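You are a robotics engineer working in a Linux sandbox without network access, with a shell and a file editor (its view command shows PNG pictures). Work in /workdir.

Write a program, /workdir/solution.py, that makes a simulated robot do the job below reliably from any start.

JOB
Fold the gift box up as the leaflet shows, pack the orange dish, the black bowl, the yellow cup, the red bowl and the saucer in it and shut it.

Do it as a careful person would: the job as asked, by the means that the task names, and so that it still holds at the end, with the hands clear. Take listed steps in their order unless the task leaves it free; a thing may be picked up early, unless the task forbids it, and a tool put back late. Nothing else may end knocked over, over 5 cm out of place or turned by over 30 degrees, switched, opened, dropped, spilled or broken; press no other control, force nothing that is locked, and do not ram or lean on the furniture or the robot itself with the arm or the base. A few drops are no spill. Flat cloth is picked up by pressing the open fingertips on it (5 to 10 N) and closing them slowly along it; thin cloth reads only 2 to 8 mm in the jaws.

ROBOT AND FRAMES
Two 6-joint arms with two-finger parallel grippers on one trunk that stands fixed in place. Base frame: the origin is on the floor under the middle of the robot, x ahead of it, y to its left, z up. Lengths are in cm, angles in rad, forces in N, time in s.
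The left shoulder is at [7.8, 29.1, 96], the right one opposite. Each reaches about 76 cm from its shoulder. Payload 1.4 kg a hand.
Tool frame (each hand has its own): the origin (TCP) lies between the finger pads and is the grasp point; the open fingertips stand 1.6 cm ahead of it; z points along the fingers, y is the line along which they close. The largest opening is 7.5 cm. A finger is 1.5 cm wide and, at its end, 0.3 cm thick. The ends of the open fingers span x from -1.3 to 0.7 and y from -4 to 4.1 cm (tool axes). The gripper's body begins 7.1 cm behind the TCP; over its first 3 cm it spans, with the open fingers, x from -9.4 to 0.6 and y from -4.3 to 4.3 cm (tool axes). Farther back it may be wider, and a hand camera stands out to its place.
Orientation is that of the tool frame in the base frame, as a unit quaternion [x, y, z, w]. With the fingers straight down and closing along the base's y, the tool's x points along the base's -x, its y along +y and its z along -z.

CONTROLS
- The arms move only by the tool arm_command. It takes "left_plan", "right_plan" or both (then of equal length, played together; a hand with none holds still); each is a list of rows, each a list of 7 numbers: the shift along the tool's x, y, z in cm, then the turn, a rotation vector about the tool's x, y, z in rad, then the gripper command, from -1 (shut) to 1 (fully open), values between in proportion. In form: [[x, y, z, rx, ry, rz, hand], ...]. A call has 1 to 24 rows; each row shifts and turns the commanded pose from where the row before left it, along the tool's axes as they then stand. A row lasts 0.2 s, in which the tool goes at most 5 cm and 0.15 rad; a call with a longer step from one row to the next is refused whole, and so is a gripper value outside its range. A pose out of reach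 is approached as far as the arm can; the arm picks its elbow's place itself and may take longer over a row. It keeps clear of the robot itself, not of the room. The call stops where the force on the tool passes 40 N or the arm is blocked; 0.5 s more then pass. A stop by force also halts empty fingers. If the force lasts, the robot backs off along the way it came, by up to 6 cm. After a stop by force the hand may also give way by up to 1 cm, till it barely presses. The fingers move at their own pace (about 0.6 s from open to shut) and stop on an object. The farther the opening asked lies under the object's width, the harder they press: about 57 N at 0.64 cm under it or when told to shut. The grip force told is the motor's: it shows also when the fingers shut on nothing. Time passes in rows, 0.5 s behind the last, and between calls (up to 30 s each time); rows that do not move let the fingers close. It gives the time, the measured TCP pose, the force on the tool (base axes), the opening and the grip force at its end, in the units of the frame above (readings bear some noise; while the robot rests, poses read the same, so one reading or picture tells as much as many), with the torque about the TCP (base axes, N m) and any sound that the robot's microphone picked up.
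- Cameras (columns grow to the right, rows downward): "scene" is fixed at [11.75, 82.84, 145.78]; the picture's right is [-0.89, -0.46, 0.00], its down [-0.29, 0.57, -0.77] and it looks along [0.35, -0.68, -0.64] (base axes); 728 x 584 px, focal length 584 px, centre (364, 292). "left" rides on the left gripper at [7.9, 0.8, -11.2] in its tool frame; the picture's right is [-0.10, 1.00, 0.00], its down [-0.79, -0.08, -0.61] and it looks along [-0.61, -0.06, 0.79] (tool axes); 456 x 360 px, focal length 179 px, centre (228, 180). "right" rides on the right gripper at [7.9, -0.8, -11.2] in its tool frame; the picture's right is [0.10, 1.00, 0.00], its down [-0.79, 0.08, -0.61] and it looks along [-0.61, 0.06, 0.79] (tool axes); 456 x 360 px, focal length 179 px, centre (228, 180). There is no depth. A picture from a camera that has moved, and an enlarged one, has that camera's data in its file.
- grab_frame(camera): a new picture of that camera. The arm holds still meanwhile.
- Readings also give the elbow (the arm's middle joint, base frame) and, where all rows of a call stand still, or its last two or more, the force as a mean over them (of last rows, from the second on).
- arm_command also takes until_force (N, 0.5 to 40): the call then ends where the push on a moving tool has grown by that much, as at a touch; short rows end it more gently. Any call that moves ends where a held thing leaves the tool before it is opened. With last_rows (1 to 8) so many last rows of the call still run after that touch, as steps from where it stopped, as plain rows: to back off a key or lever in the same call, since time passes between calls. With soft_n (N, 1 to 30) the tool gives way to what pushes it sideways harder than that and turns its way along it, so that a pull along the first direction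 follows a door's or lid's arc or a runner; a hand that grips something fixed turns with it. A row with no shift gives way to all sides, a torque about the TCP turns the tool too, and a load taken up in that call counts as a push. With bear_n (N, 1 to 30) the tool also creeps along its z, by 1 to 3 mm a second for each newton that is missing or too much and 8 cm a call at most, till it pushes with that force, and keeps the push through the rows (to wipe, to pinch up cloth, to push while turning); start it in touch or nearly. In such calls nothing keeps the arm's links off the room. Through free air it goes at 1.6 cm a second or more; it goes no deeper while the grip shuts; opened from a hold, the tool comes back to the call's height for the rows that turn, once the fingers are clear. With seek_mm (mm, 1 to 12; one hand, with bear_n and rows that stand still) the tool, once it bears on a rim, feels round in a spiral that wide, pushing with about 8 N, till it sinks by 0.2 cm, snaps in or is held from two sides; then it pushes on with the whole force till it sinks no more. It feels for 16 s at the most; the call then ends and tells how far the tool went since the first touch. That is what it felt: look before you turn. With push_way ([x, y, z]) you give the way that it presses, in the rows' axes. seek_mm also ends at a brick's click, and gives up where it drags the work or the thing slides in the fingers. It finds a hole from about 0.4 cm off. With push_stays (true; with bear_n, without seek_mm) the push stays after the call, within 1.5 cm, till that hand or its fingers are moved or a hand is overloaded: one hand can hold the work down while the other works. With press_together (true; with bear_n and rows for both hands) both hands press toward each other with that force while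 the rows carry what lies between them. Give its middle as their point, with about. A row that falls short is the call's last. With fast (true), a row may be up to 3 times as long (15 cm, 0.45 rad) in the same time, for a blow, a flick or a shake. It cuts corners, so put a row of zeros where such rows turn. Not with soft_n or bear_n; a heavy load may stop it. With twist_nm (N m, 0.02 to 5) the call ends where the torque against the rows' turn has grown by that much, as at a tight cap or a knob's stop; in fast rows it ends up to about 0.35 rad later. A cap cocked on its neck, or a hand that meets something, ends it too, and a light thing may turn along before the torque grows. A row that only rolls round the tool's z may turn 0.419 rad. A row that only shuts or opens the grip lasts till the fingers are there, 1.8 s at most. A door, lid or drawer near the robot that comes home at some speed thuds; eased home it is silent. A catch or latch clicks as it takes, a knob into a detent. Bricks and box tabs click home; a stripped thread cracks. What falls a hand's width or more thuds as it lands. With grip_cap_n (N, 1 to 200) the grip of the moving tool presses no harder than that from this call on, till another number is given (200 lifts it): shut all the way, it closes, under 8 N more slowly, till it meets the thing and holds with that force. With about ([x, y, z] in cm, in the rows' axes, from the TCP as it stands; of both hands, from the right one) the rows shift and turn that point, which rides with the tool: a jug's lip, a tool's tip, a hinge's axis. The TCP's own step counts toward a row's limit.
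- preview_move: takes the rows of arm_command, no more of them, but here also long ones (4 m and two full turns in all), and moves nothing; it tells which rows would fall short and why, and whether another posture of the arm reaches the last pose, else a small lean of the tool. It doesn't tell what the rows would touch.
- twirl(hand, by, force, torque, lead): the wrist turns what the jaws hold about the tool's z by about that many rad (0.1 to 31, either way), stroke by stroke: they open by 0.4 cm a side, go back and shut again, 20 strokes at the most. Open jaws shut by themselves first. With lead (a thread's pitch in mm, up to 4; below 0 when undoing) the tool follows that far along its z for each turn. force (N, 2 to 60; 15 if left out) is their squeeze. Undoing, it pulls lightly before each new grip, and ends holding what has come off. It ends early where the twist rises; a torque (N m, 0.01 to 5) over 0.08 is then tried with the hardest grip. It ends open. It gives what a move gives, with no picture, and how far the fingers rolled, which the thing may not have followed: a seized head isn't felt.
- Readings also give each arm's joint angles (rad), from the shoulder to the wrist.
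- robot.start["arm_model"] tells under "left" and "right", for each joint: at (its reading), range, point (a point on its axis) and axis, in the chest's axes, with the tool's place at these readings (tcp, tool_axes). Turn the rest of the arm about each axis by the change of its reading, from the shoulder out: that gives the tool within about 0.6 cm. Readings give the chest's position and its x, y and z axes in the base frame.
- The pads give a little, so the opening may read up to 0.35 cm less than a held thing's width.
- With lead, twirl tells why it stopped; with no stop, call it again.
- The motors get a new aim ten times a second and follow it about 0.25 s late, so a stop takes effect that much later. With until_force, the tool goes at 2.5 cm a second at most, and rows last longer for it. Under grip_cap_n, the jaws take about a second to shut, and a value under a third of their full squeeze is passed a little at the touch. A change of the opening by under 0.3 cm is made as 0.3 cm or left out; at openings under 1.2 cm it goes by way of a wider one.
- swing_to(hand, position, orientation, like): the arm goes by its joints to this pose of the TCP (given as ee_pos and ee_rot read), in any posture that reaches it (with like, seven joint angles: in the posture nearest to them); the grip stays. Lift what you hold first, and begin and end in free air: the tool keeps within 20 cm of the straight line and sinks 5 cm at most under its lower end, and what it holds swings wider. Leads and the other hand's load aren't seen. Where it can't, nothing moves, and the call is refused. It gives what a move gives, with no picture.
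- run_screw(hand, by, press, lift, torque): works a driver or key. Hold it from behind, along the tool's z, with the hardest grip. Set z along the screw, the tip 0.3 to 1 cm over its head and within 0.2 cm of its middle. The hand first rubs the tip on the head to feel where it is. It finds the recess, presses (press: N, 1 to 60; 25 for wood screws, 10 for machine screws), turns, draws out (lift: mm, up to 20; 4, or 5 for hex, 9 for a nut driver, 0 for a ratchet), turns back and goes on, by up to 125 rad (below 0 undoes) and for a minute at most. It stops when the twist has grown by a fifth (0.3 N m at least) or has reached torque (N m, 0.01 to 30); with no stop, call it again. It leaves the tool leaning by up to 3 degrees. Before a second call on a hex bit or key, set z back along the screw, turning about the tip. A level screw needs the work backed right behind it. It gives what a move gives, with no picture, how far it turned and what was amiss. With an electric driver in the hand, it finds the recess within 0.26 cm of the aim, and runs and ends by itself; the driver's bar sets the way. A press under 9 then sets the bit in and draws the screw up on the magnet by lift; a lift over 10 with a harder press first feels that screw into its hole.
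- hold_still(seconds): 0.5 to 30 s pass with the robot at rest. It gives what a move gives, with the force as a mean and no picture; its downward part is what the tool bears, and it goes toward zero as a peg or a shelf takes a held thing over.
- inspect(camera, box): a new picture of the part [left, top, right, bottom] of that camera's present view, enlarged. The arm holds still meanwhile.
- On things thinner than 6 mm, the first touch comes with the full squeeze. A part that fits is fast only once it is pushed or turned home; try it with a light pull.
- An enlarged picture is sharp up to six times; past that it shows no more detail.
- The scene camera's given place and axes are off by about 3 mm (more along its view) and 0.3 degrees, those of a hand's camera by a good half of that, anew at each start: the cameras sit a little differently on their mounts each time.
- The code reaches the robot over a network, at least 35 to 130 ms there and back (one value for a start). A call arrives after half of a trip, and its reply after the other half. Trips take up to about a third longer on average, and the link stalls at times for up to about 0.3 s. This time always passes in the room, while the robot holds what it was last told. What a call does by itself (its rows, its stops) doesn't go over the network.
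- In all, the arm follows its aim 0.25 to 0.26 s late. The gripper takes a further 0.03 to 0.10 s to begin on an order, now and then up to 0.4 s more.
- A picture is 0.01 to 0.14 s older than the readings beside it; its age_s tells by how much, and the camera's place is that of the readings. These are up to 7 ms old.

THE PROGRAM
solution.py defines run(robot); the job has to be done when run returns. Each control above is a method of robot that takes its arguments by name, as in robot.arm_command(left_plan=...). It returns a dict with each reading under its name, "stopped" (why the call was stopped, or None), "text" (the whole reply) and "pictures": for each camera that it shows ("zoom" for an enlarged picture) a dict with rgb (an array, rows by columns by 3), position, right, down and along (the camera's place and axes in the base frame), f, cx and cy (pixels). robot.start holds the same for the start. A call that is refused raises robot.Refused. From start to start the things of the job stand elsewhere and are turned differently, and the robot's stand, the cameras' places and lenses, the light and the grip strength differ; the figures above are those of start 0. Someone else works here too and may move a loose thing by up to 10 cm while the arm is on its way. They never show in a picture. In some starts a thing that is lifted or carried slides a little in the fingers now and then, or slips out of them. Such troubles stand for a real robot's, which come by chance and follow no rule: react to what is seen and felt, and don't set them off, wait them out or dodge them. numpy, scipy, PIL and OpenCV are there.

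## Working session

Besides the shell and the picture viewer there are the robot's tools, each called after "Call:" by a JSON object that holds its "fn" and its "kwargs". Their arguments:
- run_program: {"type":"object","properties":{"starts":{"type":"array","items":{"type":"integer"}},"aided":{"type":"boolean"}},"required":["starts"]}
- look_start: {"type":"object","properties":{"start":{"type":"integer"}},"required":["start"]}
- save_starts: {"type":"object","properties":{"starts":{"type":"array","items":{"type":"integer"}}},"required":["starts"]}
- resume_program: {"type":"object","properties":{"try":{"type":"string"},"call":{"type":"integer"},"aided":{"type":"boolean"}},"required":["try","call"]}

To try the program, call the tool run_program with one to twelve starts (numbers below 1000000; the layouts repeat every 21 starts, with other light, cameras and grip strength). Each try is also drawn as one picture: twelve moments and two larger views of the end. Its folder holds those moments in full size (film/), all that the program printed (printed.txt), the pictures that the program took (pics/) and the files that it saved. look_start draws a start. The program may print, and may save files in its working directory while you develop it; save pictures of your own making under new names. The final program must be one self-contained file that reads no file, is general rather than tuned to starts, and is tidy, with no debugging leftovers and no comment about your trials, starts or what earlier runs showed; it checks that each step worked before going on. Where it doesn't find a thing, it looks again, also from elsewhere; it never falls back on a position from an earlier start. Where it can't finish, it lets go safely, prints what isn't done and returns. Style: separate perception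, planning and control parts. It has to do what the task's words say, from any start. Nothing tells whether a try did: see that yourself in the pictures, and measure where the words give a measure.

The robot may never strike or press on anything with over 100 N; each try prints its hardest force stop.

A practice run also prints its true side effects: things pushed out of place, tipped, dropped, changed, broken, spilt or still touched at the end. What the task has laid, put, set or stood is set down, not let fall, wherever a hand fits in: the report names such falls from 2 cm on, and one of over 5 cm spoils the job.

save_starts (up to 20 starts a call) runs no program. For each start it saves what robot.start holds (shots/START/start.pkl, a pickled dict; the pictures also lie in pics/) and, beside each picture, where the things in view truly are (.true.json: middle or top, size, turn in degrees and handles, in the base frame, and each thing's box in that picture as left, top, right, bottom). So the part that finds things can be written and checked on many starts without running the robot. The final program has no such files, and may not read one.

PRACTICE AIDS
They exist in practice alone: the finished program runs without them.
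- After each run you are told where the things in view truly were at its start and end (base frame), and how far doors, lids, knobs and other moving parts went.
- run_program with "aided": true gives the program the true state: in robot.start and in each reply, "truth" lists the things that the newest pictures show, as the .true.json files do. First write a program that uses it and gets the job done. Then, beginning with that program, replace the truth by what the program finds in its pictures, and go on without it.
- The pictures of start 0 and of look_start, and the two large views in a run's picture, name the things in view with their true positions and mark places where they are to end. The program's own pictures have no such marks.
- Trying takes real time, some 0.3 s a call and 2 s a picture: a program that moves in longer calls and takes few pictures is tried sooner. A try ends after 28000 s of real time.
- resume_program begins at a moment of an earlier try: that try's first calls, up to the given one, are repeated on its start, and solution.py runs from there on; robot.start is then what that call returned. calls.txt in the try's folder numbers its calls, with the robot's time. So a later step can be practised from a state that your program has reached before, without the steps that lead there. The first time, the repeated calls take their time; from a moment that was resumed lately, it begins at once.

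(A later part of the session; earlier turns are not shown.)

Call:
{"fn": "run_program", "kwargs": {"starts": [38,19,20,24,26,27,28,31,32,39,29,35], "aided": true}}

```text
start 38: the program ran to its end; ended at 1591 s after 731 calls; force stops 0; side effects: none; picture: runs/080_start38/film.png
truly, at the start (base frame, cm): gift box middle [50.0, -9.0, 74.1], turned -16.0 degrees; orange dish middle [50.1, -37.1, 74.9], turned 125.0 degrees; gift box inside top [50.1, -8.8, 74.3], turned -16.0 degrees; black bowl middle [33.1, -26.4, 75.0], turned -53.0 degrees; yellow cup middle [35.6, -45.6, 75.1], turned 33.0 degrees; red bowl middle [45.7, 41.7, 75.0], turned 123.0 degrees; saucer middle [47.7, 28.5, 74.8], turned 4.0 degrees; gift box left back ear middle [42.9, 4.8, 74.1], turned to 0.0 degrees (shut 90.0, open 0.0); gift box left side middle [39.7, -5.9, 74.1], turned to -0.0 degrees (shut 90.0, open 0.0); gift box left lid wing middle [47.0, 15.1, 74.1], turned to 0.0 degrees (shut 90.0, open 0.0); gift box left front ear middle [36.6, -16.7, 74.1], turned to -0.0 degrees (shut 90.0, open 0.0); gift box back wall middle [53.2, 1.8, 74.1], turned to -0.0 degrees (shut 90.0, open 0.0); gift box lid middle [56.2, 12.1, 74.1], turned to 0.0 degrees (shut 90.0, open 0.0); gift box inner wall middle [45.2, -25.2, 74.1], turned to -0.0 degrees (shut 90.0, open 0.0); gift box wall top middle [46.0, -22.5, 74.1], turned to -0.0 degrees (shut 90.0, open 0.0); gift box front wall middle [46.8, -19.7, 74.1], turned to -0.0 degrees (shut 90.0, open 0.0)
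truly, at the end (base frame, cm): gift box middle [41.6, 0.2, 74.1], turned 1.0 degrees; orange dish middle [37.7, 5.0, 75.2], turned 81.0 degrees; gift box inside top [41.6, 0.4, 74.3], turned 1.0 degrees; saucer middle [42.0, 0.6, 75.1], turned -84.0 degrees; gift box left front ear middle [36.5, -8.2, 76.7], turned to 89.6 degrees (shut 90.0, open 0.0); gift box wall top middle [41.7, -8.1, 79.3], turned to 89.3 degrees (shut 90.0, open 0.0); gift box left back ear middle [36.2, 8.5, 76.7], turned to 89.4 degrees (shut 90.0, open 0.0); gift box front wall middle [41.7, -8.4, 76.7], turned to 89.4 degrees (shut 90.0, open 0.0); gift box back wall middle [41.5, 9.0, 76.7], turned to 87.5 degrees (shut 90.0, open 0.0)
truly, parts that move: gift box left back ear turns from 90 (shut) to 0 (open) degrees: 0 at the start, -13.2 to 146.6 on the way, 89.4 at the end; gift box left side turns from 90 (shut) to 0 (open) degrees: -0 at the start, -0 to 142.4 on the way, 89.6 at the end; gift box left lid wing turns from 90 (shut) to 0 (open) degrees: 0 at the start, 0 to 167.7 on the way, 99 at the end; gift box left front ear turns from 90 (shut) to 0 (open) degrees: -0 at the start, -12.9 to 147.1 on the way, 89.6 at the end; gift box back wall turns from 90 (shut) to 0 (open) degrees: -0 at the start, -6.8 to 90.5 on the way, 87.5 at the end; gift box lid turns from 90 (shut) to 0 (open) degrees: 0 at the start, -1.3 to 91.8 on the way, 91.4 at the end; gift box inner wall turns from 90 (shut) to 0 (open) degrees: -0 at the start, -1.8 to 100.8 on the way, 89.9 at the end; gift box wall top turns from 90 (shut) to 0 (open) degrees: -0 at the start, -0 to 102.8 on the way, 89.3 at the end

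start 19: the program ran to its end; ended at 1664 s after 733 calls; force stops 0; side effects: none; picture: runs/080_start19/film.png
truly, at the start (base frame, cm): gift box middle [45.2, -1.8, 74.1], turned -13.0 degrees; orange dish middle [45.8, -41.7, 74.9], turned 12.0 degrees; gift box inside top [45.2, -1.7, 74.3], turned -13.0 degrees; black bowl middle [33.7, -37.7, 75.0], turned 100.0 degrees; yellow cup middle [58.1, -26.2, 75.1], turned -155.0 degrees; red bowl middle [54.4, 43.5, 75.0], turned 47.0 degrees; saucer middle [68.8, 35.5, 74.8], turned -156.0 degrees; gift box left front ear middle [32.3, -10.4, 74.1], turned to -0.0 degrees (shut 90.0, open 0.0); gift box inner wall middle [41.4, -18.4, 74.1], turned to -0.0 degrees (shut 90.0, open 0.0); gift box wall top middle [42.1, -15.6, 74.1], turned to -0.0 degrees (shut 90.0, open 0.0); gift box front wall middle [42.7, -12.8, 74.1], turned to -0.0 degrees (shut 90.0, open 0.0); gift box left side middle [34.7, 0.5, 74.1], turned to -0.0 degrees (shut 90.0, open 0.0); gift box right front ear middle [53.1, -15.2, 74.1], turned to -0.0 degrees (shut 90.0, open 0.0); gift box left lid wing middle [40.7, 22.0, 74.1], turned to 0.0 degrees (shut 90.0, open 0.0); gift box lid flap middle [52.3, 29.5, 74.1], turned to 0.0 degrees (shut 90.0, open 0.0); gift box right side middle [55.6, -4.2, 74.1], turned to -0.0 degrees (shut 90.0, open 0.0)
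truly, at the end (base frame, cm): gift box middle [43.3, -1.4, 74.1], turned 0.0 degrees; orange dish middle [38.9, 3.8, 75.2], turned -39.0 degrees; gift box inside top [43.3, -1.3, 74.3], turned 0.0 degrees; saucer middle [41.4, -0.6, 75.1], turned -151.0 degrees; gift box left front ear middle [38.1, -9.8, 76.7], turned to 89.6 degrees (shut 90.0, open 0.0); gift box wall top middle [43.3, -9.8, 79.3], turned to 85.1 degrees (shut 90.0, open 0.0); gift box front wall middle [43.3, -10.1, 76.7], turned to 89.5 degrees (shut 90.0, open 0.0); gift box inner wall middle [43.3, -9.4, 76.8], turned to 94.1 degrees (shut 90.0, open 0.0); gift box lid flap middle [43.3, -9.0, 77.3], turned to 87.7 degrees (shut 90.0, open 0.0)
truly, parts that move: gift box left front ear turns from 90 (shut) to 0 (open) degrees: -0 at the start, -7.9 to 147.3 on the way, 89.6 at the end; gift box inner wall turns from 90 (shut) to 0 (open) degrees: -0 at the start, -1 to 106.2 on the way, 94.1 at the end; gift box wall top turns from 90 (shut) to 0 (open) degrees: -0 at the start, -1.2 to 101.9 on the way, 85.1 at the end; gift box front wall turns from 90 (shut) to 0 (open) degrees: -0 at the start, -0.4 to 91.3 on the way, 89.5 at the end; gift box left side turns from 90 (shut) to 0 (open) degrees: -0 at the start, -0 to 138.4 on the way, 89.6 at the end; gift box right front ear turns from 90 (shut) to 0 (open) degrees: -0 at the start, -6.7 to 145.8 on the way, 89.6 at the end; gift box left lid wing turns from 90 (shut) to 0 (open) degrees: 0 at the start, 0 to 160.8 on the way, 94.8 at the end; gift box lid flap turns from 90 (shut) to 0 (open) degrees: 0 at the start, 0 to 130.1 on the way, 87.7 at the end

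start 20: the program ran to its end; ended at 1577 s after 702 calls; force stops 0; side effects: none; picture: runs/080_start20/film.png
truly, at the start (base frame, cm): gift box middle [46.8, -17.4, 74.1], turned -2.0 degrees; orange dish middle [75.3, -35.7, 74.9], turned 9.0 degrees; gift box inside top [46.8, -17.2, 74.3], turned -2.0 degrees; black bowl middle [34.2, -36.4, 75.0], turned -179.0 degrees; yellow cup middle [52.1, -46.9, 75.1], turned -98.0 degrees; red bowl middle [36.0, 28.9, 75.0], turned 97.0 degrees; saucer middle [49.0, 27.6, 74.8], turned 159.0 degrees; gift box left front ear middle [35.6, -28.2, 74.1], turned to -0.0 degrees (shut 90.0, open 0.0); gift box left side middle [36.1, -17.0, 74.1], turned to -0.0 degrees (shut 90.0, open 0.0); gift box left lid wing middle [38.0, 5.2, 74.1], turned to 0.0 degrees (shut 90.0, open 0.0); gift box left back ear middle [36.5, -5.8, 74.1], turned to 0.0 degrees (shut 90.0, open 0.0); gift box front wall middle [46.3, -28.6, 74.1], turned to -0.0 degrees (shut 90.0, open 0.0); gift box wall top middle [46.2, -31.5, 74.1], turned to -0.0 degrees (shut 90.0, open 0.0); gift box inner wall middle [46.1, -34.4, 74.1], turned to -0.0 degrees (shut 90.0, open 0.0); gift box lid middle [47.7, 4.5, 74.1], turned to 0.0 degrees (shut 90.0, open 0.0); gift box back wall middle [47.2, -6.2, 74.1], turned to -0.0 degrees (shut 90.0, open 0.0)
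truly, at the end (base frame, cm): gift box middle [44.0, -0.9, 74.1], turned 2.0 degrees; gift box inside top [44.0, -0.7, 74.3], turned 2.0 degrees; black bowl middle [40.3, -5.0, 75.3], turned -133.0 degrees; gift box left front ear middle [39.0, -9.4, 76.7], turned to 89.6 degrees (shut 90.0, open 0.0); gift box left back ear middle [38.4, 7.3, 76.7], turned to 89.4 degrees (shut 90.0, open 0.0); gift box wall top middle [44.2, -9.2, 79.3], turned to 83.4 degrees (shut 90.0, open 0.0); gift box back wall middle [43.7, 7.9, 76.7], turned to 87.6 degrees (shut 90.0, open 0.0)
truly, parts that move: gift box left front ear turns from 90 (shut) to 0 (open) degrees: -0 at the start, -10.6 to 147.2 on the way, 89.6 at the end; gift box left side turns from 90 (shut) to 0 (open) degrees: -0 at the start, -0 to 139.7 on the way, 89.6 at the end; gift box left lid wing turns from 90 (shut) to 0 (open) degrees: 0 at the start, 0 to 168.4 on the way, 99.6 at the end; gift box left back ear turns from 90 (shut) to 0 (open) degrees: 0 at the start, -10.6 to 146.9 on the way, 89.4 at the end; gift box front wall turns from 90 (shut) to 0 (open) degrees: -0 at the start, -0.3 to 91.3 on the way, 89.5 at the end; gift box wall top turns from 90 (shut) to 0 (open) degrees: -0 at the start, -0.7 to 94.5 on the way, 83.4 at the end; gift box inner wall turns from 90 (shut) to 0 (open) degrees: -0 at the start, -0.1 to 103.8 on the way, 95.8 at the end; gift box lid turns from 90 (shut) to 0 (open) degrees: 0 at the start, -0.1 to 93 on the way, 93 at the end

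start 24: the program ran to its end; ended at 1562 s after 698 calls; force stops 0; side effects: none; picture: runs/080_start24/film.png
truly, at the start (base frame, cm): gift box middle [51.2, -5.4, 74.1], turned 6.0 degrees; orange dish middle [52.8, -40.8, 74.9], turned -31.0 degrees; gift box inside top [51.1, -5.3, 74.3], turned 6.0 degrees; black bowl middle [50.3, -32.0, 75.0], turned -169.0 degrees; yellow cup middle [30.9, -13.8, 75.1], turned 87.0 degrees; red bowl middle [32.6, 15.7, 75.0], turned 92.0 degrees; saucer middle [62.0, 33.7, 74.8], turned 16.0 degrees; gift box left back ear middle [39.4, 4.7, 74.1], turned to 0.0 degrees (shut 90.0, open 0.0); gift box left lid wing middle [39.4, 15.8, 74.1], turned to 0.0 degrees (shut 90.0, open 0.0); gift box lid middle [49.0, 16.4, 74.1], turned to 0.0 degrees (shut 90.0, open 0.0); gift box back wall middle [50.1, 5.7, 74.1], turned to -0.0 degrees (shut 90.0, open 0.0); gift box left side middle [40.5, -6.5, 74.1], turned to -0.0 degrees (shut 90.0, open 0.0); gift box lid flap middle [48.0, 26.6, 74.1], turned to 0.0 degrees (shut 90.0, open 0.0); gift box right lid wing middle [58.6, 17.7, 74.1], turned to 0.0 degrees (shut 90.0, open 0.0); gift box right back ear middle [60.7, 6.7, 74.1], turned to 0.0 degrees (shut 90.0, open 0.0); gift box left front ear middle [41.6, -17.7, 74.1], turned to -0.0 degrees (shut 90.0, open 0.0)
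truly, at the end (base frame, cm): gift box middle [43.5, 0.5, 74.1], turned 0.0 degrees; orange dish middle [39.9, 5.0, 75.2], turned -135.0 degrees; gift box inside top [43.5, 0.6, 74.3], turned 0.0 degrees; black bowl middle [47.4, -3.4, 75.3], turned -33.0 degrees; yellow cup middle [39.7, -3.4, 75.4], turned 88.0 degrees; red bowl middle [47.3, 5.3, 75.3], turned -43.0 degrees; saucer middle [43.7, 0.9, 75.1], turned -75.0 degrees; gift box left back ear middle [38.2, 8.8, 76.7], turned to 89.4 degrees (shut 90.0, open 0.0); gift box left front ear middle [38.4, -7.9, 76.7], turned to 89.6 degrees (shut 90.0, open 0.0); gift box back wall middle [43.5, 9.2, 76.7], turned to 87.5 degrees (shut 90.0, open 0.0); gift box wall top middle [43.6, -7.9, 79.3], turned to 86.9 degrees (shut 90.0, open 0.0)
truly, parts that move: gift box left back ear turns from 90 (shut) to 0 (open) degrees: 0 at the start, -9.9 to 146.6 on the way, 89.4 at the end; gift box left lid wing turns from 90 (shut) to 0 (open) degrees: 0 at the start, 0 to 165.3 on the way, 97.4 at the end; gift box lid turns from 90 (shut) to 0 (open) degrees: 0 at the start, -1.2 to 91.9 on the way, 91.8 at the end; gift box back wall turns from 90 (shut) to 0 (open) degrees: -0 at the start, -1.1 to 87.5 on the way, 87.5 at the end; gift box left side turns from 90 (shut) to 0 (open) degrees: -0 at the start, -0 to 140.9 on the way, 89.6 at the end; gift box lid flap turns from 90 (shut) to 0 (open) degrees: 0 at the start, 0 to 130 on the way, 87.8 at the end; gift box right lid wing turns from 90 (shut) to 0 (open) degrees: 0 at the start, 0 to 166.8 on the way, 98.6 at the end; gift box right back ear turns from 90 (shut) to 0 (open) degrees: 0 at the start, -16.4 to 144.9 on the way, 85.1 at the end

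start 26: the program ran to its end; ended at 1598 s after 702 calls; force stops 0; side effects: none; picture: runs/080_start26/film.png
truly, at the start (base frame, cm): gift box middle [29.5, -4.0, 74.1], turned 22.0 degrees; orange dish middle [48.4, -44.5, 74.9], turned 110.0 degrees; gift box inside top [29.4, -3.9, 74.3], turned 22.0 degrees; black bowl middle [39.1, -26.2, 75.0], turned 80.0 degrees; yellow cup middle [58.6, -30.3, 75.1], turned 22.0 degrees; red bowl middle [28.2, 33.3, 75.0], turned 31.0 degrees; saucer middle [47.9, 40.2, 74.8], turned 143.0 degrees; gift box inner wall middle [35.9, -19.7, 74.1], turned to -0.0 degrees (shut 90.0, open 0.0); gift box wall top middle [34.9, -17.1, 74.1], turned to -0.0 degrees (shut 90.0, open 0.0); gift box right back ear middle [35.2, 10.4, 74.1], turned to 0.0 degrees (shut 90.0, open 0.0); gift box front wall middle [33.8, -14.4, 74.1], turned to -0.0 degrees (shut 90.0, open 0.0); gift box back wall middle [25.2, 6.4, 74.1], turned to -0.0 degrees (shut 90.0, open 0.0); gift box right lid wing middle [30.0, 20.2, 74.1], turned to 0.0 degrees (shut 90.0, open 0.0); gift box left front ear middle [23.9, -18.5, 74.1], turned to -0.0 degrees (shut 90.0, open 0.0); gift box right front ear middle [43.7, -10.4, 74.1], turned to -0.0 degrees (shut 90.0, open 0.0); gift box lid middle [21.2, 16.3, 74.1], turned to -0.0 degrees (shut 90.0, open 0.0)
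truly, at the end (base frame, cm): gift box middle [31.5, 11.1, 74.1], turned -8.0 degrees; orange dish middle [34.1, 6.1, 75.2], turned -132.0 degrees; gift box inside top [31.6, 11.3, 74.3], turned -8.0 degrees; black bowl middle [27.1, 7.3, 75.3], turned 140.0 degrees; yellow cup middle [35.3, 14.3, 75.4], turned 98.0 degrees; red bowl middle [28.4, 17.0, 75.3], turned -71.0 degrees; saucer middle [31.0, 11.7, 75.1], turned 55.0 degrees; gift box left back ear middle [27.5, 20.1, 76.7], turned to 89.4 degrees (shut 90.0, open 0.0); gift box back wall middle [32.8, 19.8, 76.7], turned to 87.6 degrees (shut 90.0, open 0.0); gift box right back ear middle [38.0, 18.6, 76.7], turned to 89.4 degrees (shut 90.0, open 0.0); gift box lid middle [31.6, 11.8, 79.1], turned to 93.6 degrees (shut 90.0, open 0.0); gift box left lid wing middle [24.2, 12.6, 77.1], turned to 95.5 degrees (shut 90.0, open 0.0); gift box left side middle [23.4, 12.3, 76.7], turned to 89.6 degrees (shut 90.0, open 0.0); gift box right lid wing middle [38.9, 10.5, 77.1], turned to 98.6 degrees (shut 90.0, open 0.0); gift box right side middle [39.6, 9.9, 76.7], turned to 89.6 degrees (shut 90.0, open 0.0)
truly, parts that move: gift box inner wall turns from 90 (shut) to 0 (open) degrees: -0 at the start, -0 to 100.4 on the way, 92.8 at the end; gift box wall top turns from 90 (shut) to 0 (open) degrees: -0 at the start, -0 to 98 on the way, 86.4 at the end; gift box right back ear turns from 90 (shut) to 0 (open) degrees: 0 at the start, -9.4 to 146.3 on the way, 89.4 at the end; gift box front wall turns from 90 (shut) to 0 (open) degrees: -0 at the start, -0.3 to 91.3 on the way, 89.4 at the end; gift box back wall turns from 90 (shut) to 0 (open) degrees: -0 at the start, -5.4 to 90.5 on the way,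 87.6 at the end; gift box right lid wing turns from 90 (shut) to 0 (open) degrees: 0 at the start, 0 to 166.7 on the way, 98.6 at the end; gift box left front ear turns from 90 (shut) to 0 (open) degrees: -0 at the start, -7.9 to 146.5 on the way, 89.6 at the end; gift box right front ear turns from 90 (shut) to 0 (open) degrees: -0 at the start, -9.2 to 146.2 on the way, 89.6 at the end

start 27: the program ran to its end; ended at 1586 s after 701 calls; force stops 0; side effects: none; picture: runs/080_start27/film.png
truly, at the start (base frame, cm): gift box middle [49.6, -12.3, 74.1], turned 6.0 degrees; orange dish middle [48.2, -51.4, 74.9], turned 179.0 degrees; gift box inside top [49.6, -12.2, 74.3], turned 6.0 degrees; black bowl middle [56.9, -45.1, 75.0], turned 69.0 degrees; yellow cup middle [36.5, -35.9, 75.1], turned 105.0 degrees; red bowl middle [28.5, 8.3, 75.0], turned -114.0 degrees; saucer middle [48.0, 30.5, 74.8], turned 84.0 degrees; gift box left back ear middle [37.8, -2.4, 74.1], turned to 0.0 degrees (shut 90.0, open 0.0); gift box left lid wing middle [37.6, 8.7, 74.1], turned to 0.0 degrees (shut 90.0, open 0.0); gift box left side middle [39.0, -13.5, 74.1], turned to -0.0 degrees (shut 90.0, open 0.0); gift box back wall middle [48.4, -1.2, 74.1], turned to -0.0 degrees (shut 90.0, open 0.0); gift box lid middle [47.3, 9.5, 74.1], turned to 0.0 degrees (shut 90.0, open 0.0); gift box lid flap middle [46.2, 19.6, 74.1], turned to 0.0 degrees (shut 90.0, open 0.0); gift box left front ear middle [40.2, -24.7, 74.1], turned to -0.0 degrees (shut 90.0, open 0.0); gift box right lid wing middle [56.9, 10.8, 74.1], turned to 0.0 degrees (shut 90.0, open 0.0); gift box right back ear middle [59.1, -0.1, 74.1], turned to 0.0 degrees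 (shut 90.0, open 0.0)
truly, at the end (base frame, cm): gift box middle [43.9, 0.6, 74.1], turned 2.0 degrees; gift box inside top [43.9, 0.8, 74.3], turned 2.0 degrees; red bowl middle [47.2, 5.2, 75.3], turned -155.0 degrees; saucer middle [44.1, 1.1, 75.1], turned -21.0 degrees; gift box left front ear middle [39.0, -8.0, 76.7], turned to 89.6 degrees (shut 90.0, open 0.0); gift box left back ear middle [38.2, 8.7, 76.7], turned to 89.4 degrees (shut 90.0, open 0.0); gift box wall top middle [44.2, -7.8, 79.3], turned to 85.0 degrees (shut 90.0, open 0.0); gift box back wall middle [43.5, 9.4, 76.7], turned to 87.5 degrees (shut 90.0, open 0.0)
truly, parts that move: gift box left back ear turns from 90 (shut) to 0 (open) degrees: 0 at the start, -17.3 to 144.6 on the way, 89.4 at the end; gift box left lid wing turns from 90 (shut) to 0 (open) degrees: 0 at the start, 0 to 160.8 on the way, 94.8 at the end; gift box left side turns from 90 (shut) to 0 (open) degrees: -0 at the start, -0 to 144 on the way, 89.6 at the end; gift box back wall turns from 90 (shut) to 0 (open) degrees: -0 at the start, -4.8 to 87.5 on the way, 87.5 at the end; gift box lid turns from 90 (shut) to 0 (open) degrees: 0 at the start, -1 to 92 on the way, 92 at the end; gift box lid flap turns from 90 (shut) to 0 (open) degrees: 0 at the start, 0 to 133.1 on the way, 87.6 at the end; gift box left front ear turns from 90 (shut) to 0 (open) degrees: -0 at the start, -17.1 to 147.4 on the way, 89.6 at the end; gift box right lid wing turns from 90 (shut) to 0 (open) degrees: 0 at the start, 0 to 167.8 on the way, 99.2 at the end

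start 28: the program ran to its end; ended at 1749 s after 772 calls; force stops 1, the hardest at 40 N; side effects: none; picture: runs/080_start28/film.png
truly, at the start (base frame, cm): gift box middle [47.8, -10.0, 74.1], turned -12.0 degrees; orange dish middle [39.1, -42.6, 74.9], turned -115.0 degrees; gift box inside top [47.9, -9.9, 74.3], turned -12.0 degrees; yellow cup middle [67.1, -33.5, 75.1], turned -34.0 degrees; red bowl middle [43.3, 27.8, 75.0], turned -89.0 degrees; saucer middle [57.6, 35.1, 74.8], turned 13.0 degrees; gift box left front ear middle [35.0, -18.8, 74.1], turned to -0.0 degrees (shut 90.0, open 0.0); gift box wall top middle [44.9, -23.8, 74.1], turned to -0.0 degrees (shut 90.0, open 0.0); gift box inner wall middle [44.3, -26.6, 74.1], turned to -0.0 degrees (shut 90.0, open 0.0); gift box front wall middle [45.5, -21.0, 74.1], turned to -0.0 degrees (shut 90.0, open 0.0); gift box left side middle [37.4, -7.8, 74.1], turned to -0.0 degrees (shut 90.0, open 0.0); gift box right front ear middle [55.9, -23.3, 74.1], turned to -0.0 degrees (shut 90.0, open 0.0); gift box left back ear middle [39.7, 3.1, 74.1], turned to 0.0 degrees (shut 90.0, open 0.0); gift box right side middle [58.3, -12.3, 74.1], turned to -0.0 degrees (shut 90.0, open 0.0); gift box back wall middle [50.2, 0.9, 74.1], turned to -0.0 degrees (shut 90.0, open 0.0); gift box lid flap middle [54.6, 21.4, 74.1], turned to 0.0 degrees (shut 90.0, open 0.0)
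truly, at the end (base frame, cm): gift box middle [46.5, 0.0, 74.1], turned 1.0 degrees; orange dish middle [50.2, -4.2, 75.2], turned 22.0 degrees; gift box inside top [46.5, 0.1, 74.3], turned 1.0 degrees; black bowl middle [42.6, -4.1, 75.3], turned 31.0 degrees; yellow cup middle [50.0, 4.6, 75.4], turned -34.0 degrees; red bowl middle [42.1, 5.7, 75.3], turned -135.0 degrees; saucer middle [46.1, 1.8, 75.1], turned -76.0 degrees; gift box left back ear middle [41.1, 8.2, 76.7], turned to 89.4 degrees (shut 90.0, open 0.0)
truly, parts that move: gift box left front ear turns from 90 (shut) to 0 (open) degrees: -0 at the start, -9.7 to 147.7 on the way, 89.6 at the end; gift box wall top turns from 90 (shut) to 0 (open) degrees: -0 at the start, -0 to 102.2 on the way, 86.9 at the end; gift box inner wall turns from 90 (shut) to 0 (open) degrees: -0 at the start, -1 to 109.2 on the way, 92.2 at the end; gift box front wall turns from 90 (shut) to 0 (open) degrees: -0 at the start, -0.2 to 91 on the way, 89.4 at the end; gift box left side turns from 90 (shut) to 0 (open) degrees: -0 at the start, -0 to 140.9 on the way, 89.6 at the end; gift box right front ear turns from 90 (shut) to 0 (open) degrees: -0 at the start, -17.1 to 145.6 on the way, 89.6 at the end; gift box left back ear turns from 90 (shut) to 0 (open) degrees: 0 at the start, -9.9 to 146.7 on the way, 89.4 at the end; gift box right side turns from 90 (shut) to 0 (open) degrees: -0 at the start, -0 to 144 on the way, 89.1 at the end

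start 31: the program ran to its end; ended at 1528 s after 663 calls; force stops 0; side effects: none; picture: runs/080_start31/film.png
truly, at the start (base frame, cm): gift box middle [40.1, -16.2, 74.1], turned 5.0 degrees; orange dish middle [41.8, -42.2, 74.9], turned -41.0 degrees; gift box inside top [40.1, -16.0, 74.3], turned 5.0 degrees; black bowl middle [30.1, -39.9, 75.0], turned -173.0 degrees; yellow cup middle [54.6, -53.0, 75.1], turned 9.0 degrees; red bowl middle [59.4, 13.5, 75.0], turned -95.0 degrees; saucer middle [48.7, 35.3, 74.8], turned -85.0 degrees; gift box left front ear middle [30.4, -28.3, 74.1], turned to -0.0 degrees (shut 90.0, open 0.0); gift box left side middle [29.4, -17.1, 74.1], turned to -0.0 degrees (shut 90.0, open 0.0); gift box front wall middle [41.0, -27.4, 74.1], turned to -0.0 degrees (shut 90.0, open 0.0); gift box wall top middle [41.3, -30.3, 74.1], turned to -0.0 degrees (shut 90.0, open 0.0); gift box inner wall middle [41.5, -33.1, 74.1], turned to -0.0 degrees (shut 90.0, open 0.0); gift box lid flap middle [37.4, 15.9, 74.1], turned to 0.0 degrees (shut 90.0, open 0.0); gift box left back ear middle [28.5, -6.0, 74.1], turned to 0.0 degrees (shut 90.0, open 0.0); gift box right front ear middle [51.7, -26.5, 74.1], turned to -0.0 degrees (shut 90.0, open 0.0); gift box back wall middle [39.2, -5.0, 74.1], turned to -0.0 degrees (shut 90.0, open 0.0)
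truly, at the end (base frame, cm): gift box middle [37.2, -2.0, 74.1], turned -8.0 degrees; orange dish middle [34.3, 3.6, 75.2], turned -86.0 degrees; gift box inside top [37.3, -1.9, 74.3], turned -8.0 degrees; black bowl middle [40.2, -5.9, 75.3], turned -50.0 degrees; yellow cup middle [41.2, 2.2, 75.4], turned 85.0 degrees; red bowl middle [32.9, -5.0, 75.3], turned -44.0 degrees; saucer middle [37.4, -0.6, 75.1], turned -174.0 degrees; gift box wall top middle [36.1, -10.3, 79.3], turned to 84.4 degrees (shut 90.0, open 0.0); gift box front wall middle [36.1, -10.6, 76.7], turned to 89.5 degrees (shut 90.0, open 0.0); gift box left front ear middle [30.9, -9.6, 76.7], turned to 89.6 degrees (shut 90.0, open 0.0); gift box inner wall middle [36.2, -9.9, 76.8], turned to 94.8 degrees (shut 90.0, open 0.0); gift box lid flap middle [36.2, -9.5, 77.0], turned to 86.8 degrees (shut 90.0, open 0.0); gift box left back ear middle [33.1, 7.0, 76.7], turned to 89.4 degrees (shut 90.0, open 0.0)
truly, parts that move: gift box left front ear turns from 90 (shut) to 0 (open) degrees: -0 at the start, -12.2 to 147.4 on the way, 89.6 at the end; gift box left side turns from 90 (shut) to 0 (open) degrees: -0 at the start, -0.1 to 142.1 on the way, 89.6 at the end; gift box front wall turns from 90 (shut) to 0 (open) degrees: -0 at the start, -0.7 to 91.3 on the way, 89.5 at the end; gift box wall top turns from 90 (shut) to 0 (open) degrees: -0 at the start, -0 to 102.9 on the way, 84.4 at the end; gift box inner wall turns from 90 (shut) to 0 (open) degrees: -0 at the start, -2.7 to 109.9 on the way, 94.8 at the end; gift box lid flap turns from 90 (shut) to 0 (open) degrees: 0 at the start, 0 to 125.5 on the way, 86.8 at the end; gift box left back ear turns from 90 (shut)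 to 0 (open) degrees: 0 at the start, -12.5 to 146.9 on the way, 89.4 at the end; gift box right front ear turns from 90 (shut) to 0 (open) degrees: -0 at the start, -9.8 to 146.2 on the way, 89.6 at the end

start 32: the program ran to its end; ended at 2997 s after 1200 calls; force stops 0; side effects: none; picture: runs/080_start32/film.png
truly, at the start (base frame, cm): gift box middle [51.8, -9.2, 74.1], turned 19.0 degrees; orange dish middle [48.4, -34.7, 74.9], turned 5.0 degrees; gift box inside top [51.7, -9.0, 74.3], turned 19.0 degrees; black bowl middle [72.3, -36.2, 75.0], turned 138.0 degrees; yellow cup middle [60.5, -34.8, 75.1], turned 158.0 degrees; red bowl middle [57.8, 27.0, 75.0], turned 52.0 degrees; saucer middle [75.0, 30.9, 74.8], turned 150.0 degrees; gift box left front ear middle [45.3, -23.2, 74.1], turned to -0.0 degrees (shut 90.0, open 0.0); gift box left side middle [41.6, -12.6, 74.1], turned to -0.0 degrees (shut 90.0, open 0.0); gift box lid flap middle [41.5, 21.3, 74.1], turned to 0.0 degrees (shut 90.0, open 0.0); gift box left back ear middle [38.1, -2.0, 74.1], turned to 0.0 degrees (shut 90.0, open 0.0); gift box front wall middle [55.4, -19.8, 74.1], turned to -0.0 degrees (shut 90.0, open 0.0); gift box wall top middle [56.3, -22.5, 74.1], turned to -0.0 degrees (shut 90.0, open 0.0); gift box inner wall middle [57.2, -25.2, 74.1], turned to -0.0 degrees (shut 90.0, open 0.0); gift box back wall middle [48.2, 1.5, 74.1], turned to -0.0 degrees (shut 90.0, open 0.0); gift box left lid wing middle [35.5, 8.8, 74.1], turned to 0.0 degrees (shut 90.0, open 0.0)
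truly, at the end (base frame, cm): gift box middle [47.1, -7.5, 74.1], turned 1.0 degrees; orange dish middle [41.7, -11.5, 75.2], turned 70.0 degrees; gift box inside top [47.1, -7.4, 74.3], turned 1.0 degrees; black bowl middle [43.2, -6.7, 75.3], turned 43.0 degrees; yellow cup middle [50.7, -11.4, 75.4], turned -138.0 degrees; red bowl middle [52.8, -7.7, 75.3], turned 155.0 degrees; saucer middle [47.9, -7.2, 75.1], turned 43.0 degrees; gift box lid flap middle [47.0, 2.2, 92.4], turned to 72.4 degrees (shut 90.0, open 0.0); gift box left lid wing middle [39.7, 3.0, 84.0], turned to 99.5 degrees (shut 90.0, open 0.0); gift box lid middle [47.0, 5.1, 83.9], turned to 77.7 degrees (shut 90.0, open 0.0); gift box left back ear middle [41.6, 0.1, 76.8], turned to 103.4 degrees (shut 90.0, open 0.0); gift box right lid wing middle [54.5, 3.2, 84.0], turned to 98.4 degrees (shut 90.0, open 0.0); gift box back wall middle [47.0, 3.6, 75.0], turned to 18.5 degrees (shut 90.0, open 0.0); gift box left side middle [38.9, -7.6, 76.7], turned to 88.7 degrees (shut 90.0, open 0.0); gift box right back ear middle [52.5, 0.2, 76.8], turned to 103.4 degrees (shut 90.0, open 0.0); gift box wall top middle [47.2, -15.9, 79.3], turned to 82.2 degrees (shut 90.0, open 0.0)
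truly, parts that move: gift box left front ear turns from 90 (shut) to 0 (open) degrees: -0 at the start, -17 to 146.1 on the way, 89.9 at the end; gift box left side turns from 90 (shut) to 0 (open) degrees: -0 at the start, -0 to 144.1 on the way, 88.7 at the end; gift box lid flap turns from 90 (shut) to 0 (open) degrees: 0 at the start, 0 to 129.1 on the way, 72.4 at the end; gift box left back ear turns from 90 (shut) to 0 (open) degrees: 0 at the start, -17.3 to 134.8 on the way, 103.4 at the end; gift box front wall turns from 90 (shut) to 0 (open) degrees: -0 at the start, -0.3 to 91.2 on the way, 89.5 at the end; gift box wall top turns from 90 (shut) to 0 (open) degrees: -0 at the start, -0 to 106.9 on the way, 82.2 at the end; gift box inner wall turns from 90 (shut) to 0 (open) degrees: -0 at the start, -1.4 to 109 on the way, 97 at the end; gift box back wall turns from 90 (shut) to 0 (open) degrees: -0 at the start, -4 to 18.5 on the way, 18.5 at the end

start 39: the program ran to its end; ended at 1651 s after 721 calls; force stops 0; side effects: none; picture: runs/080_start39/film.png
truly, at the start (base frame, cm): gift box middle [51.8, 2.6, 74.1], turned 25.0 degrees; orange dish middle [36.8, -24.2, 74.9], turned -56.0 degrees; gift box inside top [51.7, 2.7, 74.3], turned 25.0 degrees; black bowl middle [47.6, -36.3, 75.0], turned -155.0 degrees; yellow cup middle [69.4, -21.4, 75.1], turned 77.0 degrees; red bowl middle [44.4, 44.8, 75.0], turned -105.0 degrees; saucer middle [52.5, 40.9, 74.8], turned -20.0 degrees; gift box left lid wing middle [33.6, 18.6, 74.1], turned to 0.0 degrees (shut 90.0, open 0.0); gift box left back ear middle [37.3, 8.1, 74.1], turned to 0.0 degrees (shut 90.0, open 0.0); gift box lid middle [42.5, 22.4,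 74.1], turned to 0.0 degrees (shut 90.0, open 0.0); gift box lid flap middle [38.1, 31.7, 74.1], turned to 0.0 degrees (shut 90.0, open 0.0); gift box back wall middle [47.0, 12.7, 74.1], turned to -0.0 degrees (shut 90.0, open 0.0); gift box left side middle [42.1, -2.0, 74.1], turned to -0.0 degrees (shut 90.0, open 0.0); gift box right lid wing middle [51.1, 26.8, 74.1], turned to 0.0 degrees (shut 90.0, open 0.0); gift box right back ear middle [56.7, 17.2, 74.1], turned to 0.0 degrees (shut 90.0, open 0.0); gift box left front ear middle [46.9, -12.2, 74.1], turned to -0.0 degrees (shut 90.0, open 0.0)
truly, at the end (base frame, cm): gift box middle [43.3, 1.0, 74.1], turned -1.0 degrees; orange dish middle [39.6, 6.2, 75.2], turned -101.0 degrees; gift box inside top [43.3, 1.1, 74.3], turned -1.0 degrees; black bowl middle [39.4, -3.0, 75.3], turned -110.0 degrees; yellow cup middle [47.5, -3.2, 75.4], turned -149.0 degrees; gift box left back ear middle [38.0, 9.4, 76.7], turned to 89.5 degrees (shut 90.0, open 0.0); gift box back wall middle [43.4, 9.7, 76.7], turned to 87.6 degrees (shut 90.0, open 0.0)
truly, parts that move: gift box left lid wing turns from 90 (shut) to 0 (open) degrees: 0 at the start, 0 to 167.6 on the way, 99 at the end; gift box left back ear turns from 90 (shut) to 0 (open) degrees: 0 at the start, -21.9 to 146.9 on the way, 89.5 at the end; gift box lid turns from 90 (shut) to 0 (open) degrees: 0 at the start, -1.1 to 93.6 on the way, 93.6 at the end; gift box lid flap turns from 90 (shut) to 0 (open) degrees: 0 at the start, 0 to 128 on the way, 86.1 at the end; gift box back wall turns from 90 (shut) to 0 (open) degrees: -0 at the start, -3.8 to 90.5 on the way, 87.6 at the end; gift box left side turns from 90 (shut) to 0 (open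) degrees: -0 at the start, -0 to 145.9 on the way, 89.7 at the end; gift box right lid wing turns from 90 (shut) to 0 (open) degrees: 0 at the start, 0 to 162.4 on the way, 96.2 at the end; gift box right back ear turns from 90 (shut) to 0 (open) degrees: 0 at the start, -18.6 to 144.2 on the way, 85.3 at the end

start 29: the program ran to its end; ended at 1674 s after 715 calls; force stops 1, the hardest at 40 N; side effects: none; picture: runs/080_start29/film.png
truly, at the start (base frame, cm): gift box middle [47.9, 3.6, 74.1], turned 33.0 degrees; orange dish middle [68.1, -32.1, 74.9], turned 121.0 degrees; gift box inside top [47.8, 3.7, 74.3], turned 33.0 degrees; black bowl middle [45.6, -24.2, 75.0], turned -145.0 degrees; yellow cup middle [35.0, -19.4, 75.1], turned -64.0 degrees; red bowl middle [52.1, 50.8, 75.0], turned 72.0 degrees; saucer middle [54.7, 30.7, 74.8], turned 99.0 degrees; gift box left front ear middle [45.1, -11.7, 74.1], turned to -0.0 degrees (shut 90.0, open 0.0); gift box left side middle [38.9, -2.3, 74.1], turned to 0.0 degrees (shut 90.0, open 0.0); gift box left back ear middle [32.9, 7.1, 74.1], turned to 0.0 degrees (shut 90.0, open 0.0); gift box left lid wing middle [27.7, 16.9, 74.1], turned to 0.0 degrees (shut 90.0, open 0.0); gift box back wall middle [41.8, 13.0, 74.1], turned to -0.0 degrees (shut 90.0, open 0.0); gift box lid middle [35.9, 21.9, 74.1], turned to 0.0 degrees (shut 90.0, open 0.0); gift box front wall middle [54.0, -5.8, 74.1], turned to -0.0 degrees (shut 90.0, open 0.0); gift box wall top middle [55.6, -8.3, 74.1], turned to -0.0 degrees (shut 90.0, open 0.0); gift box inner wall middle [57.2, -10.7, 74.1], turned to -0.0 degrees (shut 90.0, open 0.0)
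truly, at the end (base frame, cm): gift box middle [40.9, 0.5, 74.1], turned 2.0 degrees; orange dish middle [44.4, 5.4, 75.2], turned 118.0 degrees; gift box inside top [40.9, 0.6, 74.3], turned 2.0 degrees; black bowl middle [37.1, 5.1, 75.3], turned 179.0 degrees; yellow cup middle [37.3, -3.6, 75.4], turned -19.0 degrees; red bowl middle [44.6, -2.7, 75.3], turned -1.0 degrees; saucer middle [40.2, 1.5, 75.1], turned -5.0 degrees; gift box left back ear middle [35.3, 8.6, 76.7], turned to 89.4 degrees (shut 90.0, open 0.0); gift box back wall middle [40.6, 9.2, 76.7], turned to 87.6 degrees (shut 90.0, open 0.0); gift box left front ear middle [35.9, -8.0, 76.7], turned to 89.6 degrees (shut 90.0, open 0.0); gift box wall top middle [41.1, -7.9, 79.3], turned to 84.1 degrees (shut 90.0, open 0.0)
truly, parts that move: gift box left front ear turns from 90 (shut) to 0 (open) degrees: -0 at the start, -13.8 to 147.6 on the way, 89.6 at the end; gift box left side turns from 90 (shut) to 0 (open) degrees: 0 at the start, 0 to 142.8 on the way, 89.6 at the end; gift box left back ear turns from 90 (shut) to 0 (open) degrees: 0 at the start, -14 to 142.8 on the way, 89.4 at the end; gift box left lid wing turns from 90 (shut) to 0 (open) degrees: 0 at the start, 0 to 167 on the way, 98.4 at the end; gift box back wall turns from 90 (shut) to 0 (open) degrees: -0 at the start, -5.8 to 89.4 on the way, 87.6 at the end; gift box lid turns from 90 (shut) to 0 (open) degrees: 0 at the start, -0.2 to 93.2 on the way, 93.2 at the end; gift box front wall turns from 90 (shut) to 0 (open) degrees: -0 at the start, -0.9 to 91.2 on the way, 89.5 at the end; gift box wall top turns from 90 (shut) to 0 (open) degrees: -0 at the start, -0 to 96.9 on the way, 84.1 at the end

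start 35: the program ran to its end; ended at 2410 s after 986 calls; force stops 7, the hardest at 40 N; side effects: none; picture: runs/080_start35/film.png
truly, at the start (base frame, cm): gift box middle [48.1, -16.6, 74.1], turned -16.0 degrees; orange dish middle [37.0, -42.9, 74.9], turned 39.0 degrees; gift box inside top [48.1, -16.4, 74.3], turned -16.0 degrees; black bowl middle [43.7, -51.9, 75.0], turned 136.0 degrees; yellow cup middle [45.1, -41.3, 75.1], turned -38.0 degrees; red bowl middle [59.2, 31.5, 75.0], turned -141.0 degrees; saucer middle [36.8, 18.1, 74.8], turned -75.0 degrees; gift box left front ear middle [34.7, -24.5, 74.1], turned to -0.0 degrees (shut 90.0, open 0.0); gift box inner wall middle [43.5, -32.9, 74.1], turned to -0.0 degrees (shut 90.0, open 0.0); gift box wall top middle [44.3, -30.2, 74.1], turned to -0.0 degrees (shut 90.0, open 0.0); gift box front wall middle [45.1, -27.4, 74.1], turned to -0.0 degrees (shut 90.0, open 0.0); gift box left back ear middle [40.7, -2.9, 74.1], turned to 0.0 degrees (shut 90.0, open 0.0); gift box left side middle [37.7, -13.7, 74.1], turned to -0.0 degrees (shut 90.0, open 0.0); gift box left lid wing middle [44.7, 7.5, 74.1], turned to 0.0 degrees (shut 90.0, open 0.0); gift box right front ear middle [55.4, -30.3, 74.1], turned to -0.0 degrees (shut 90.0, open 0.0); gift box back wall middle [51.1, -5.7, 74.1], turned to -0.0 degrees (shut 90.0, open 0.0)
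truly, at the end (base frame, cm): gift box middle [46.3, -11.9, 74.2], turned 20.0 degrees; orange dish middle [37.0, -42.9, 74.9], turned 39.0 degrees; gift box inside top [46.3, -11.8, 74.3], turned 20.0 degrees; black bowl middle [43.7, -51.9, 75.0], turned 136.0 degrees; yellow cup middle [45.1, -41.3, 75.1], turned -38.0 degrees; red bowl middle [59.2, 31.5, 75.0], turned -141.0 degrees; saucer middle [44.8, 46.0, 74.8], turned 165.0 degrees; gift box right side middle [54.5, -9.0, 76.7], turned to 79.0 degrees (shut 90.0, open 0.0); gift box right back ear middle [48.9, -1.8, 77.2], turned to 83.2 degrees (shut 90.0, open 0.0); gift box left side middle [38.4, -14.8, 76.7], turned to 82.7 degrees (shut 90.0, open 0.0); gift box left back ear middle [38.1, -5.7, 77.0], turned to 83.3 degrees (shut 90.0, open 0.0); gift box lid middle [38.9, 8.7, 74.1], turned to 0.0 degrees (shut 90.0, open 0.0); gift box inner wall middle [49.7, -21.1, 79.9], turned to 78.8 degrees (shut 90.0, open 0.0); gift box lid flap middle [35.4, 18.3, 74.2], turned to 0.8 degrees (shut 90.0, open 0.0); gift box left lid wing middle [29.7, 5.7, 74.2], turned to 0.3 degrees (shut 90.0, open 0.0); gift box right front ear middle [54.7, -18.1, 77.2], turned to 83.9 degrees (shut 90.0, open 0.0)
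truly, parts that move: gift box left front ear turns from 90 (shut) to 0 (open) degrees: -0 at the start, -9.7 to 147 on the way, 85.1 at the end; gift box inner wall turns from 90 (shut) to 0 (open) degrees: -0 at the start, -0 to 137 on the way, 78.8 at the end; gift box wall top turns from 90 (shut) to 0 (open) degrees: -0 at the start, -3 to 95.7 on the way, 24.2 at the end; gift box front wall turns from 90 (shut) to 0 (open) degrees: -0 at the start, -0.4 to 92.3 on the way, 53.3 at the end; gift box left back ear turns from 90 (shut) to 0 (open) degrees: 0 at the start, -9.7 to 147.7 on the way, 83.3 at the end; gift box left side turns from 90 (shut) to 0 (open) degrees: -0 at the start, -0 to 139.3 on the way, 82.7 at the end; gift box left lid wing turns from 90 (shut) to 0 (open) degrees: 0 at the start, 0 to 0.4 on the way, 0.3 at the end; gift box right front ear turns from 90 (shut) to 0 (open) degrees: -0 at the start, -7.4 to 144.7 on the way, 83.9 at the end
```

```bash
cd /workdir; python3 dev/c.py 80
```

```text
19: Pns0 D D Pns10 Pns18 Bns64 Piw15 Pfs8 Pfs11(b25) Bfs9(b18) D D Pfs12 Pfs16 Bfs64 Ffs82 Fns80 D Ffs83 Fns82 nfe87 ffe85 nbe86 fbe86 @326Ra:46,1,24 @339Br:34,58,9 [click, click] @360Tu:90,81,98 @387Se:89,90,89 D Pnw3 Pnw18 Bnw64 Fnw95 PFw9 D PFw12 D PFw22 BFw64 FFw100 D Pflap18 Bflap64 Fflap76 @578Li:~10,-1 @594Pu:~35,-0 Paco Pacb Pacy Pacr Pacs @705Sh:~89,92 |end 733 t1664 wall 2622

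20: Pns7 Pns7 Pns15 Bns60 Piw16(b5) Pars D Pfs7 Pfs9 Pfs17 Bfs64 Ffs80 Ffs82 D Ffs82 Fns80 Fns83 nfe85 ffe86 nbe86 Parr D fbe82 @319Ra:47,1,22 @332Br:31,55,12 [click, click] @354Tu:90,81,98 @390Se:89,90,89 D Pnw16 Bnw63 Fnw100 PFw17 BFw64 FFw95 D Pflap16 Bflap63 Fflap73 @520Li:~12,1 @537Pu:37,1 Drao Paco Pacb Pacy Pacr Pacs @673Sh:~90,93 |end 702 t1577 wall 2527

24: Pns15 Bns50 Piw16 Bns66 Parr D D Pfs11 Pfs12 Pfs14 Bfs63 Ffs82 Fns80 Ffs85 Fns84 nfe87 D ffe84(b93) nbe86 fbe85 @292Ra:43,1,29 @308Br:30,61,9 [click, click] @331Tu:90,84,95 @365Se:89,91,88 Pnw9 D Pnw20 Bnw64 Fnw98 PFw11 PFw12 D PFw15 BFw64 FFw99 D Pflap16 Bflap65 Fflap76 @540Li:~12,-1 @556Pu:~37,-0 Paco Pacb Pacy Pacr Pacs @669Sh:~89,92 |end 698 t1562 wall 2502

26: Parr Pars D Pns3 Pns15 [left hand SHORT: row 4 (] [a move fell short] Bns15 [left hand SHORT: row 4 (] [a move fell short] Bns15 [left hand SHORT: row 4 (] [a move fell short] Bns16 Bns63 Piw10 Pfs10 Pfs21 Bfs62 Ffs77 D Ffs83 D Fns79 Fns82 nfe87 ffe86 nbe85 fbe86 @320Ra:44,7,21 @334Br:34,57,10 [click, click] @357Tu:90,80,99 @388Se:89,90,89 D Pnw13 Pnw15 Bnw61 Fnw96 PFw11 PFw16 BFw63 FFw99 Pflap18 Bflap64 Fflap75 @542Li:~12,-1 @558Pu:~38,-0 Paco Pacb Pacy Pacr Pacs @672Sh:~87,94 |end 702 t1598 wall 2482

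27: Pns15 Bns60 Piw2 Piw17 D Pfs10 Pfs12 Pfs14 D Pfs18 Bfs64 Ffs84 Ffs86 Fns82 Fns86 D nfe87 ffe82(b90) nbe85 Pars D fbe86 @295Ra:46,1,24 @310Br:29,57,11 [click, click] @332Tu:90,81,98 @360Se:89,91,88 D Pnw20 Bnw64 Fnw95 PFw12 PFw18 BFw64 FFw100 D Pflap18 Bflap65 Fflap78 Parr @534Li:13,-1 @553Pu:~37,-0 Paco Pacb! Pacy Pacr Pacs @672Sh:~89,92 |end 701 t1586 wall 2512

28: Pns10 Pns20 Bns64 Piw16 D Pfs12 Pfs13 Pfs15 Bfs62 Ffs78 Ffs86 Parr D Fns79 Fns81 D Fns84 nfe87 ffe85 nbe87 D fbe86 @330Ra:49,1,22 @344Br:26,57,12 [STOP387 F] @370Tu:88(b25),53,67(b15) [click, click] @392Tu:90,81,98 @416Se:89,91,88 D Pnw19 Bnw64 Fnw98 PFw11 PFw12 D PFw18 BFw63 FFw97 D Pflap19 Bflap64 Fflap75 @619Li:~12,-1 @636Pu:~38,-0 Paco Pacb Pacy Pacr Pacs @744Sh:~89,92 |end 772 t1749 wall 2715

29: Pns19 Bns63 D Piw12 Pfs19 Bfs46 Bfs64 Ffs83 Fns83 Ffs83 Fns85 nfe87 Pary D ffe86 nbe71 nbe81 Pars D fbe84 @283Ra:44,7,21 @296Br:28,54,14 [STOP338 F] @321Tu:90(b28),97(b53),62(b13) [click, click] @353Tu:90,82,97 @382Se:89,90,89 D Pnw18 Bnw64 Fnw99 PFw12 D PFw22 BFw64 FFw95 D Pflap19 Bflap64 Fflap77 @541Li:~7,6 @557Li:~13,6 @572Pu:~32,7 Paco Pacb Pacy Pacr Pacs @685Sh:~88,93 |end 715 t1674 wall 2833

31: Pns6 D Pns21 Bns64 Piw13 Pfs11 Pfs17 D Bfs64 Ffs81 Ffs84 D Fns80 Fns84 nfe87 ffe86 nbe85 fbe85 @257Ra:44,6,22 @270Br:34,60,7 [click, click] @292Tu:90,84,95 @323Se:89,90,89 D Pnw9 Pnw23 Bnw63 Fnw95 PFw17 BFw64 FFw100 D Pflap18 Bflap65 Fflap74 Parr @501Li:~13,-1 @517Pu:~37,-0 Paco [the black bowl isn't where it was] Pacb Pacb Pacy Pacr Pacs @633Sh:~88,93 |end 663 t1528 wall 2449

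32: Pns13 D Bns63 Piw14 D Pfs18 Bfs64 Ffs84 Ffs85 Fns85 nfe85 D ffe86 nbe77 Parr D fbe79(b88) @243Ra:50,4,18 @257Br:54,12,14 D @291Br:26,60,9 [click, click] @317Tu:90,82,97 @353Se:89,91,88 D Pnw11 Pnw20 Bnw63 Fnw100 PFw14 BFw64 FFw98 D Pflap15 Bflap65 Fflap76 @510Li:~1,14 @527Li:~5,20 @543Pu:~4,30 D @569Li:~10,~28 [the orange dish isn't where it was] Paco D Paco Drab Pacb Pacy Pacr Dras Pacs @736Sh:~13,~27 @765Sh:~8,~33 @791Sh:~5,~35 D @828Sh:16(b43),77(b28) [the box isn't as planned] @877Sh:~33,~54 @887Sh:~32,77(b61) D @922Sh:17,77 @959Sh:15,68 [the box isn't as planned] @989Sh:~15,57 D @1008Sh:17,78 @1051Sh:15,63 D @1093Sh:18,77 @1121Sh:14,61 D @1171Sh:18,78 @1200Sh:18,78 |sol.Failed: no attempt to shut the lid has worked |end 1200 t2996 wall 4720

35: Pns18 Bns64 Piw12 D Pfs10 D Pfs11 [STOP97 F] Pfs13 Bfs64 Ffs71 Ffs77 Pars D D Ffs78 D Fns80 Ffs79 D Fns82 nfe85 ffe84 nbe86 fbe85 @328Ra:40,1,28 @343Br:33,56,12 @369Tu:52,24(b48),78(b54) [STOP424 F] @410Tu:89(b50),47,112(b55) D [STOP478 F] @462Tu:90(b49),49(b27),115(b74) D [STOP539 F] @503Tu:90(b53),57(b36),118(b64) @551Tu:53,24(b48),78(b56) @593Tu:53,24(b48),78(b57) D @644Tu:53,24(b48),78(b57) [STOP711 F] @681Tu:90(b51),51,116(b58) [STOP743 F] @725Tu:87(b53),18(b31),86(b73) D @760Tu:53,24(b49),78(b57) @799Tu:53,24(b48),78(b57) @836Tu:53,24(b49),78(b57) D [STOP917 F] @885Tu:90(b51),57(b41),118(b63) [STOP969 blk] @929Tu:90(b53),21(b32),134(b74) D @986Tu:~53,~29,79 |sol.Failed: no attempt to tuck the inner wall has worked |end 986 t2410 wall 4126

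38: Pns19 Bns64 Piw15 Parb D Pfs12 Pfs13 Pfs19 Bfs63 Ffs84 Fns82 Fns85 Pars D nfe87 ffe83 nbe86 D fbe86 @283Ra:44,4,24 @296Br:33,59,8(b16) [click, click] @320Tu:90,83,96 @351Se:90,93,86 D Pnw0 Pnw7 Pnw22 Bnw64 Fnw100 PFw12 BFw64 FFw95 Pflap18 Bflap62 Fflap78 D @572Li:~9,-1 @588Pu:~35,-0 Paco Pacb Pacy Pacr Pacs @703Sh:~89,91 |end 731 t1591 wall 2466

39: Pns14 D Pns23 Bns64 Piw14 Pfs11 Pfs14 D Pfs20 Bfs64 Ffs84 Ffs86 Fns82 Fns87 nfe87 D ffe86 nbe86 fbe85 D @274Ra:43,1(b25),28(b14) @288Br:29,57,12 @312Tu:50,31,11 [click, click] @351Tu:90,81,98 @385Se:90,93,86 D Pnw15 Bnw64 Fnw100 PFw18 BFw64 FFw96 D Pflap19 Bflap64 Fflap75 @513Li:~13,-1 @530Pu:~35,-0 Paco Pacb Dray! Dray Pacy Pacr Pacs @692Sh:~89,94 |end 721 t1651 wall 2760
```

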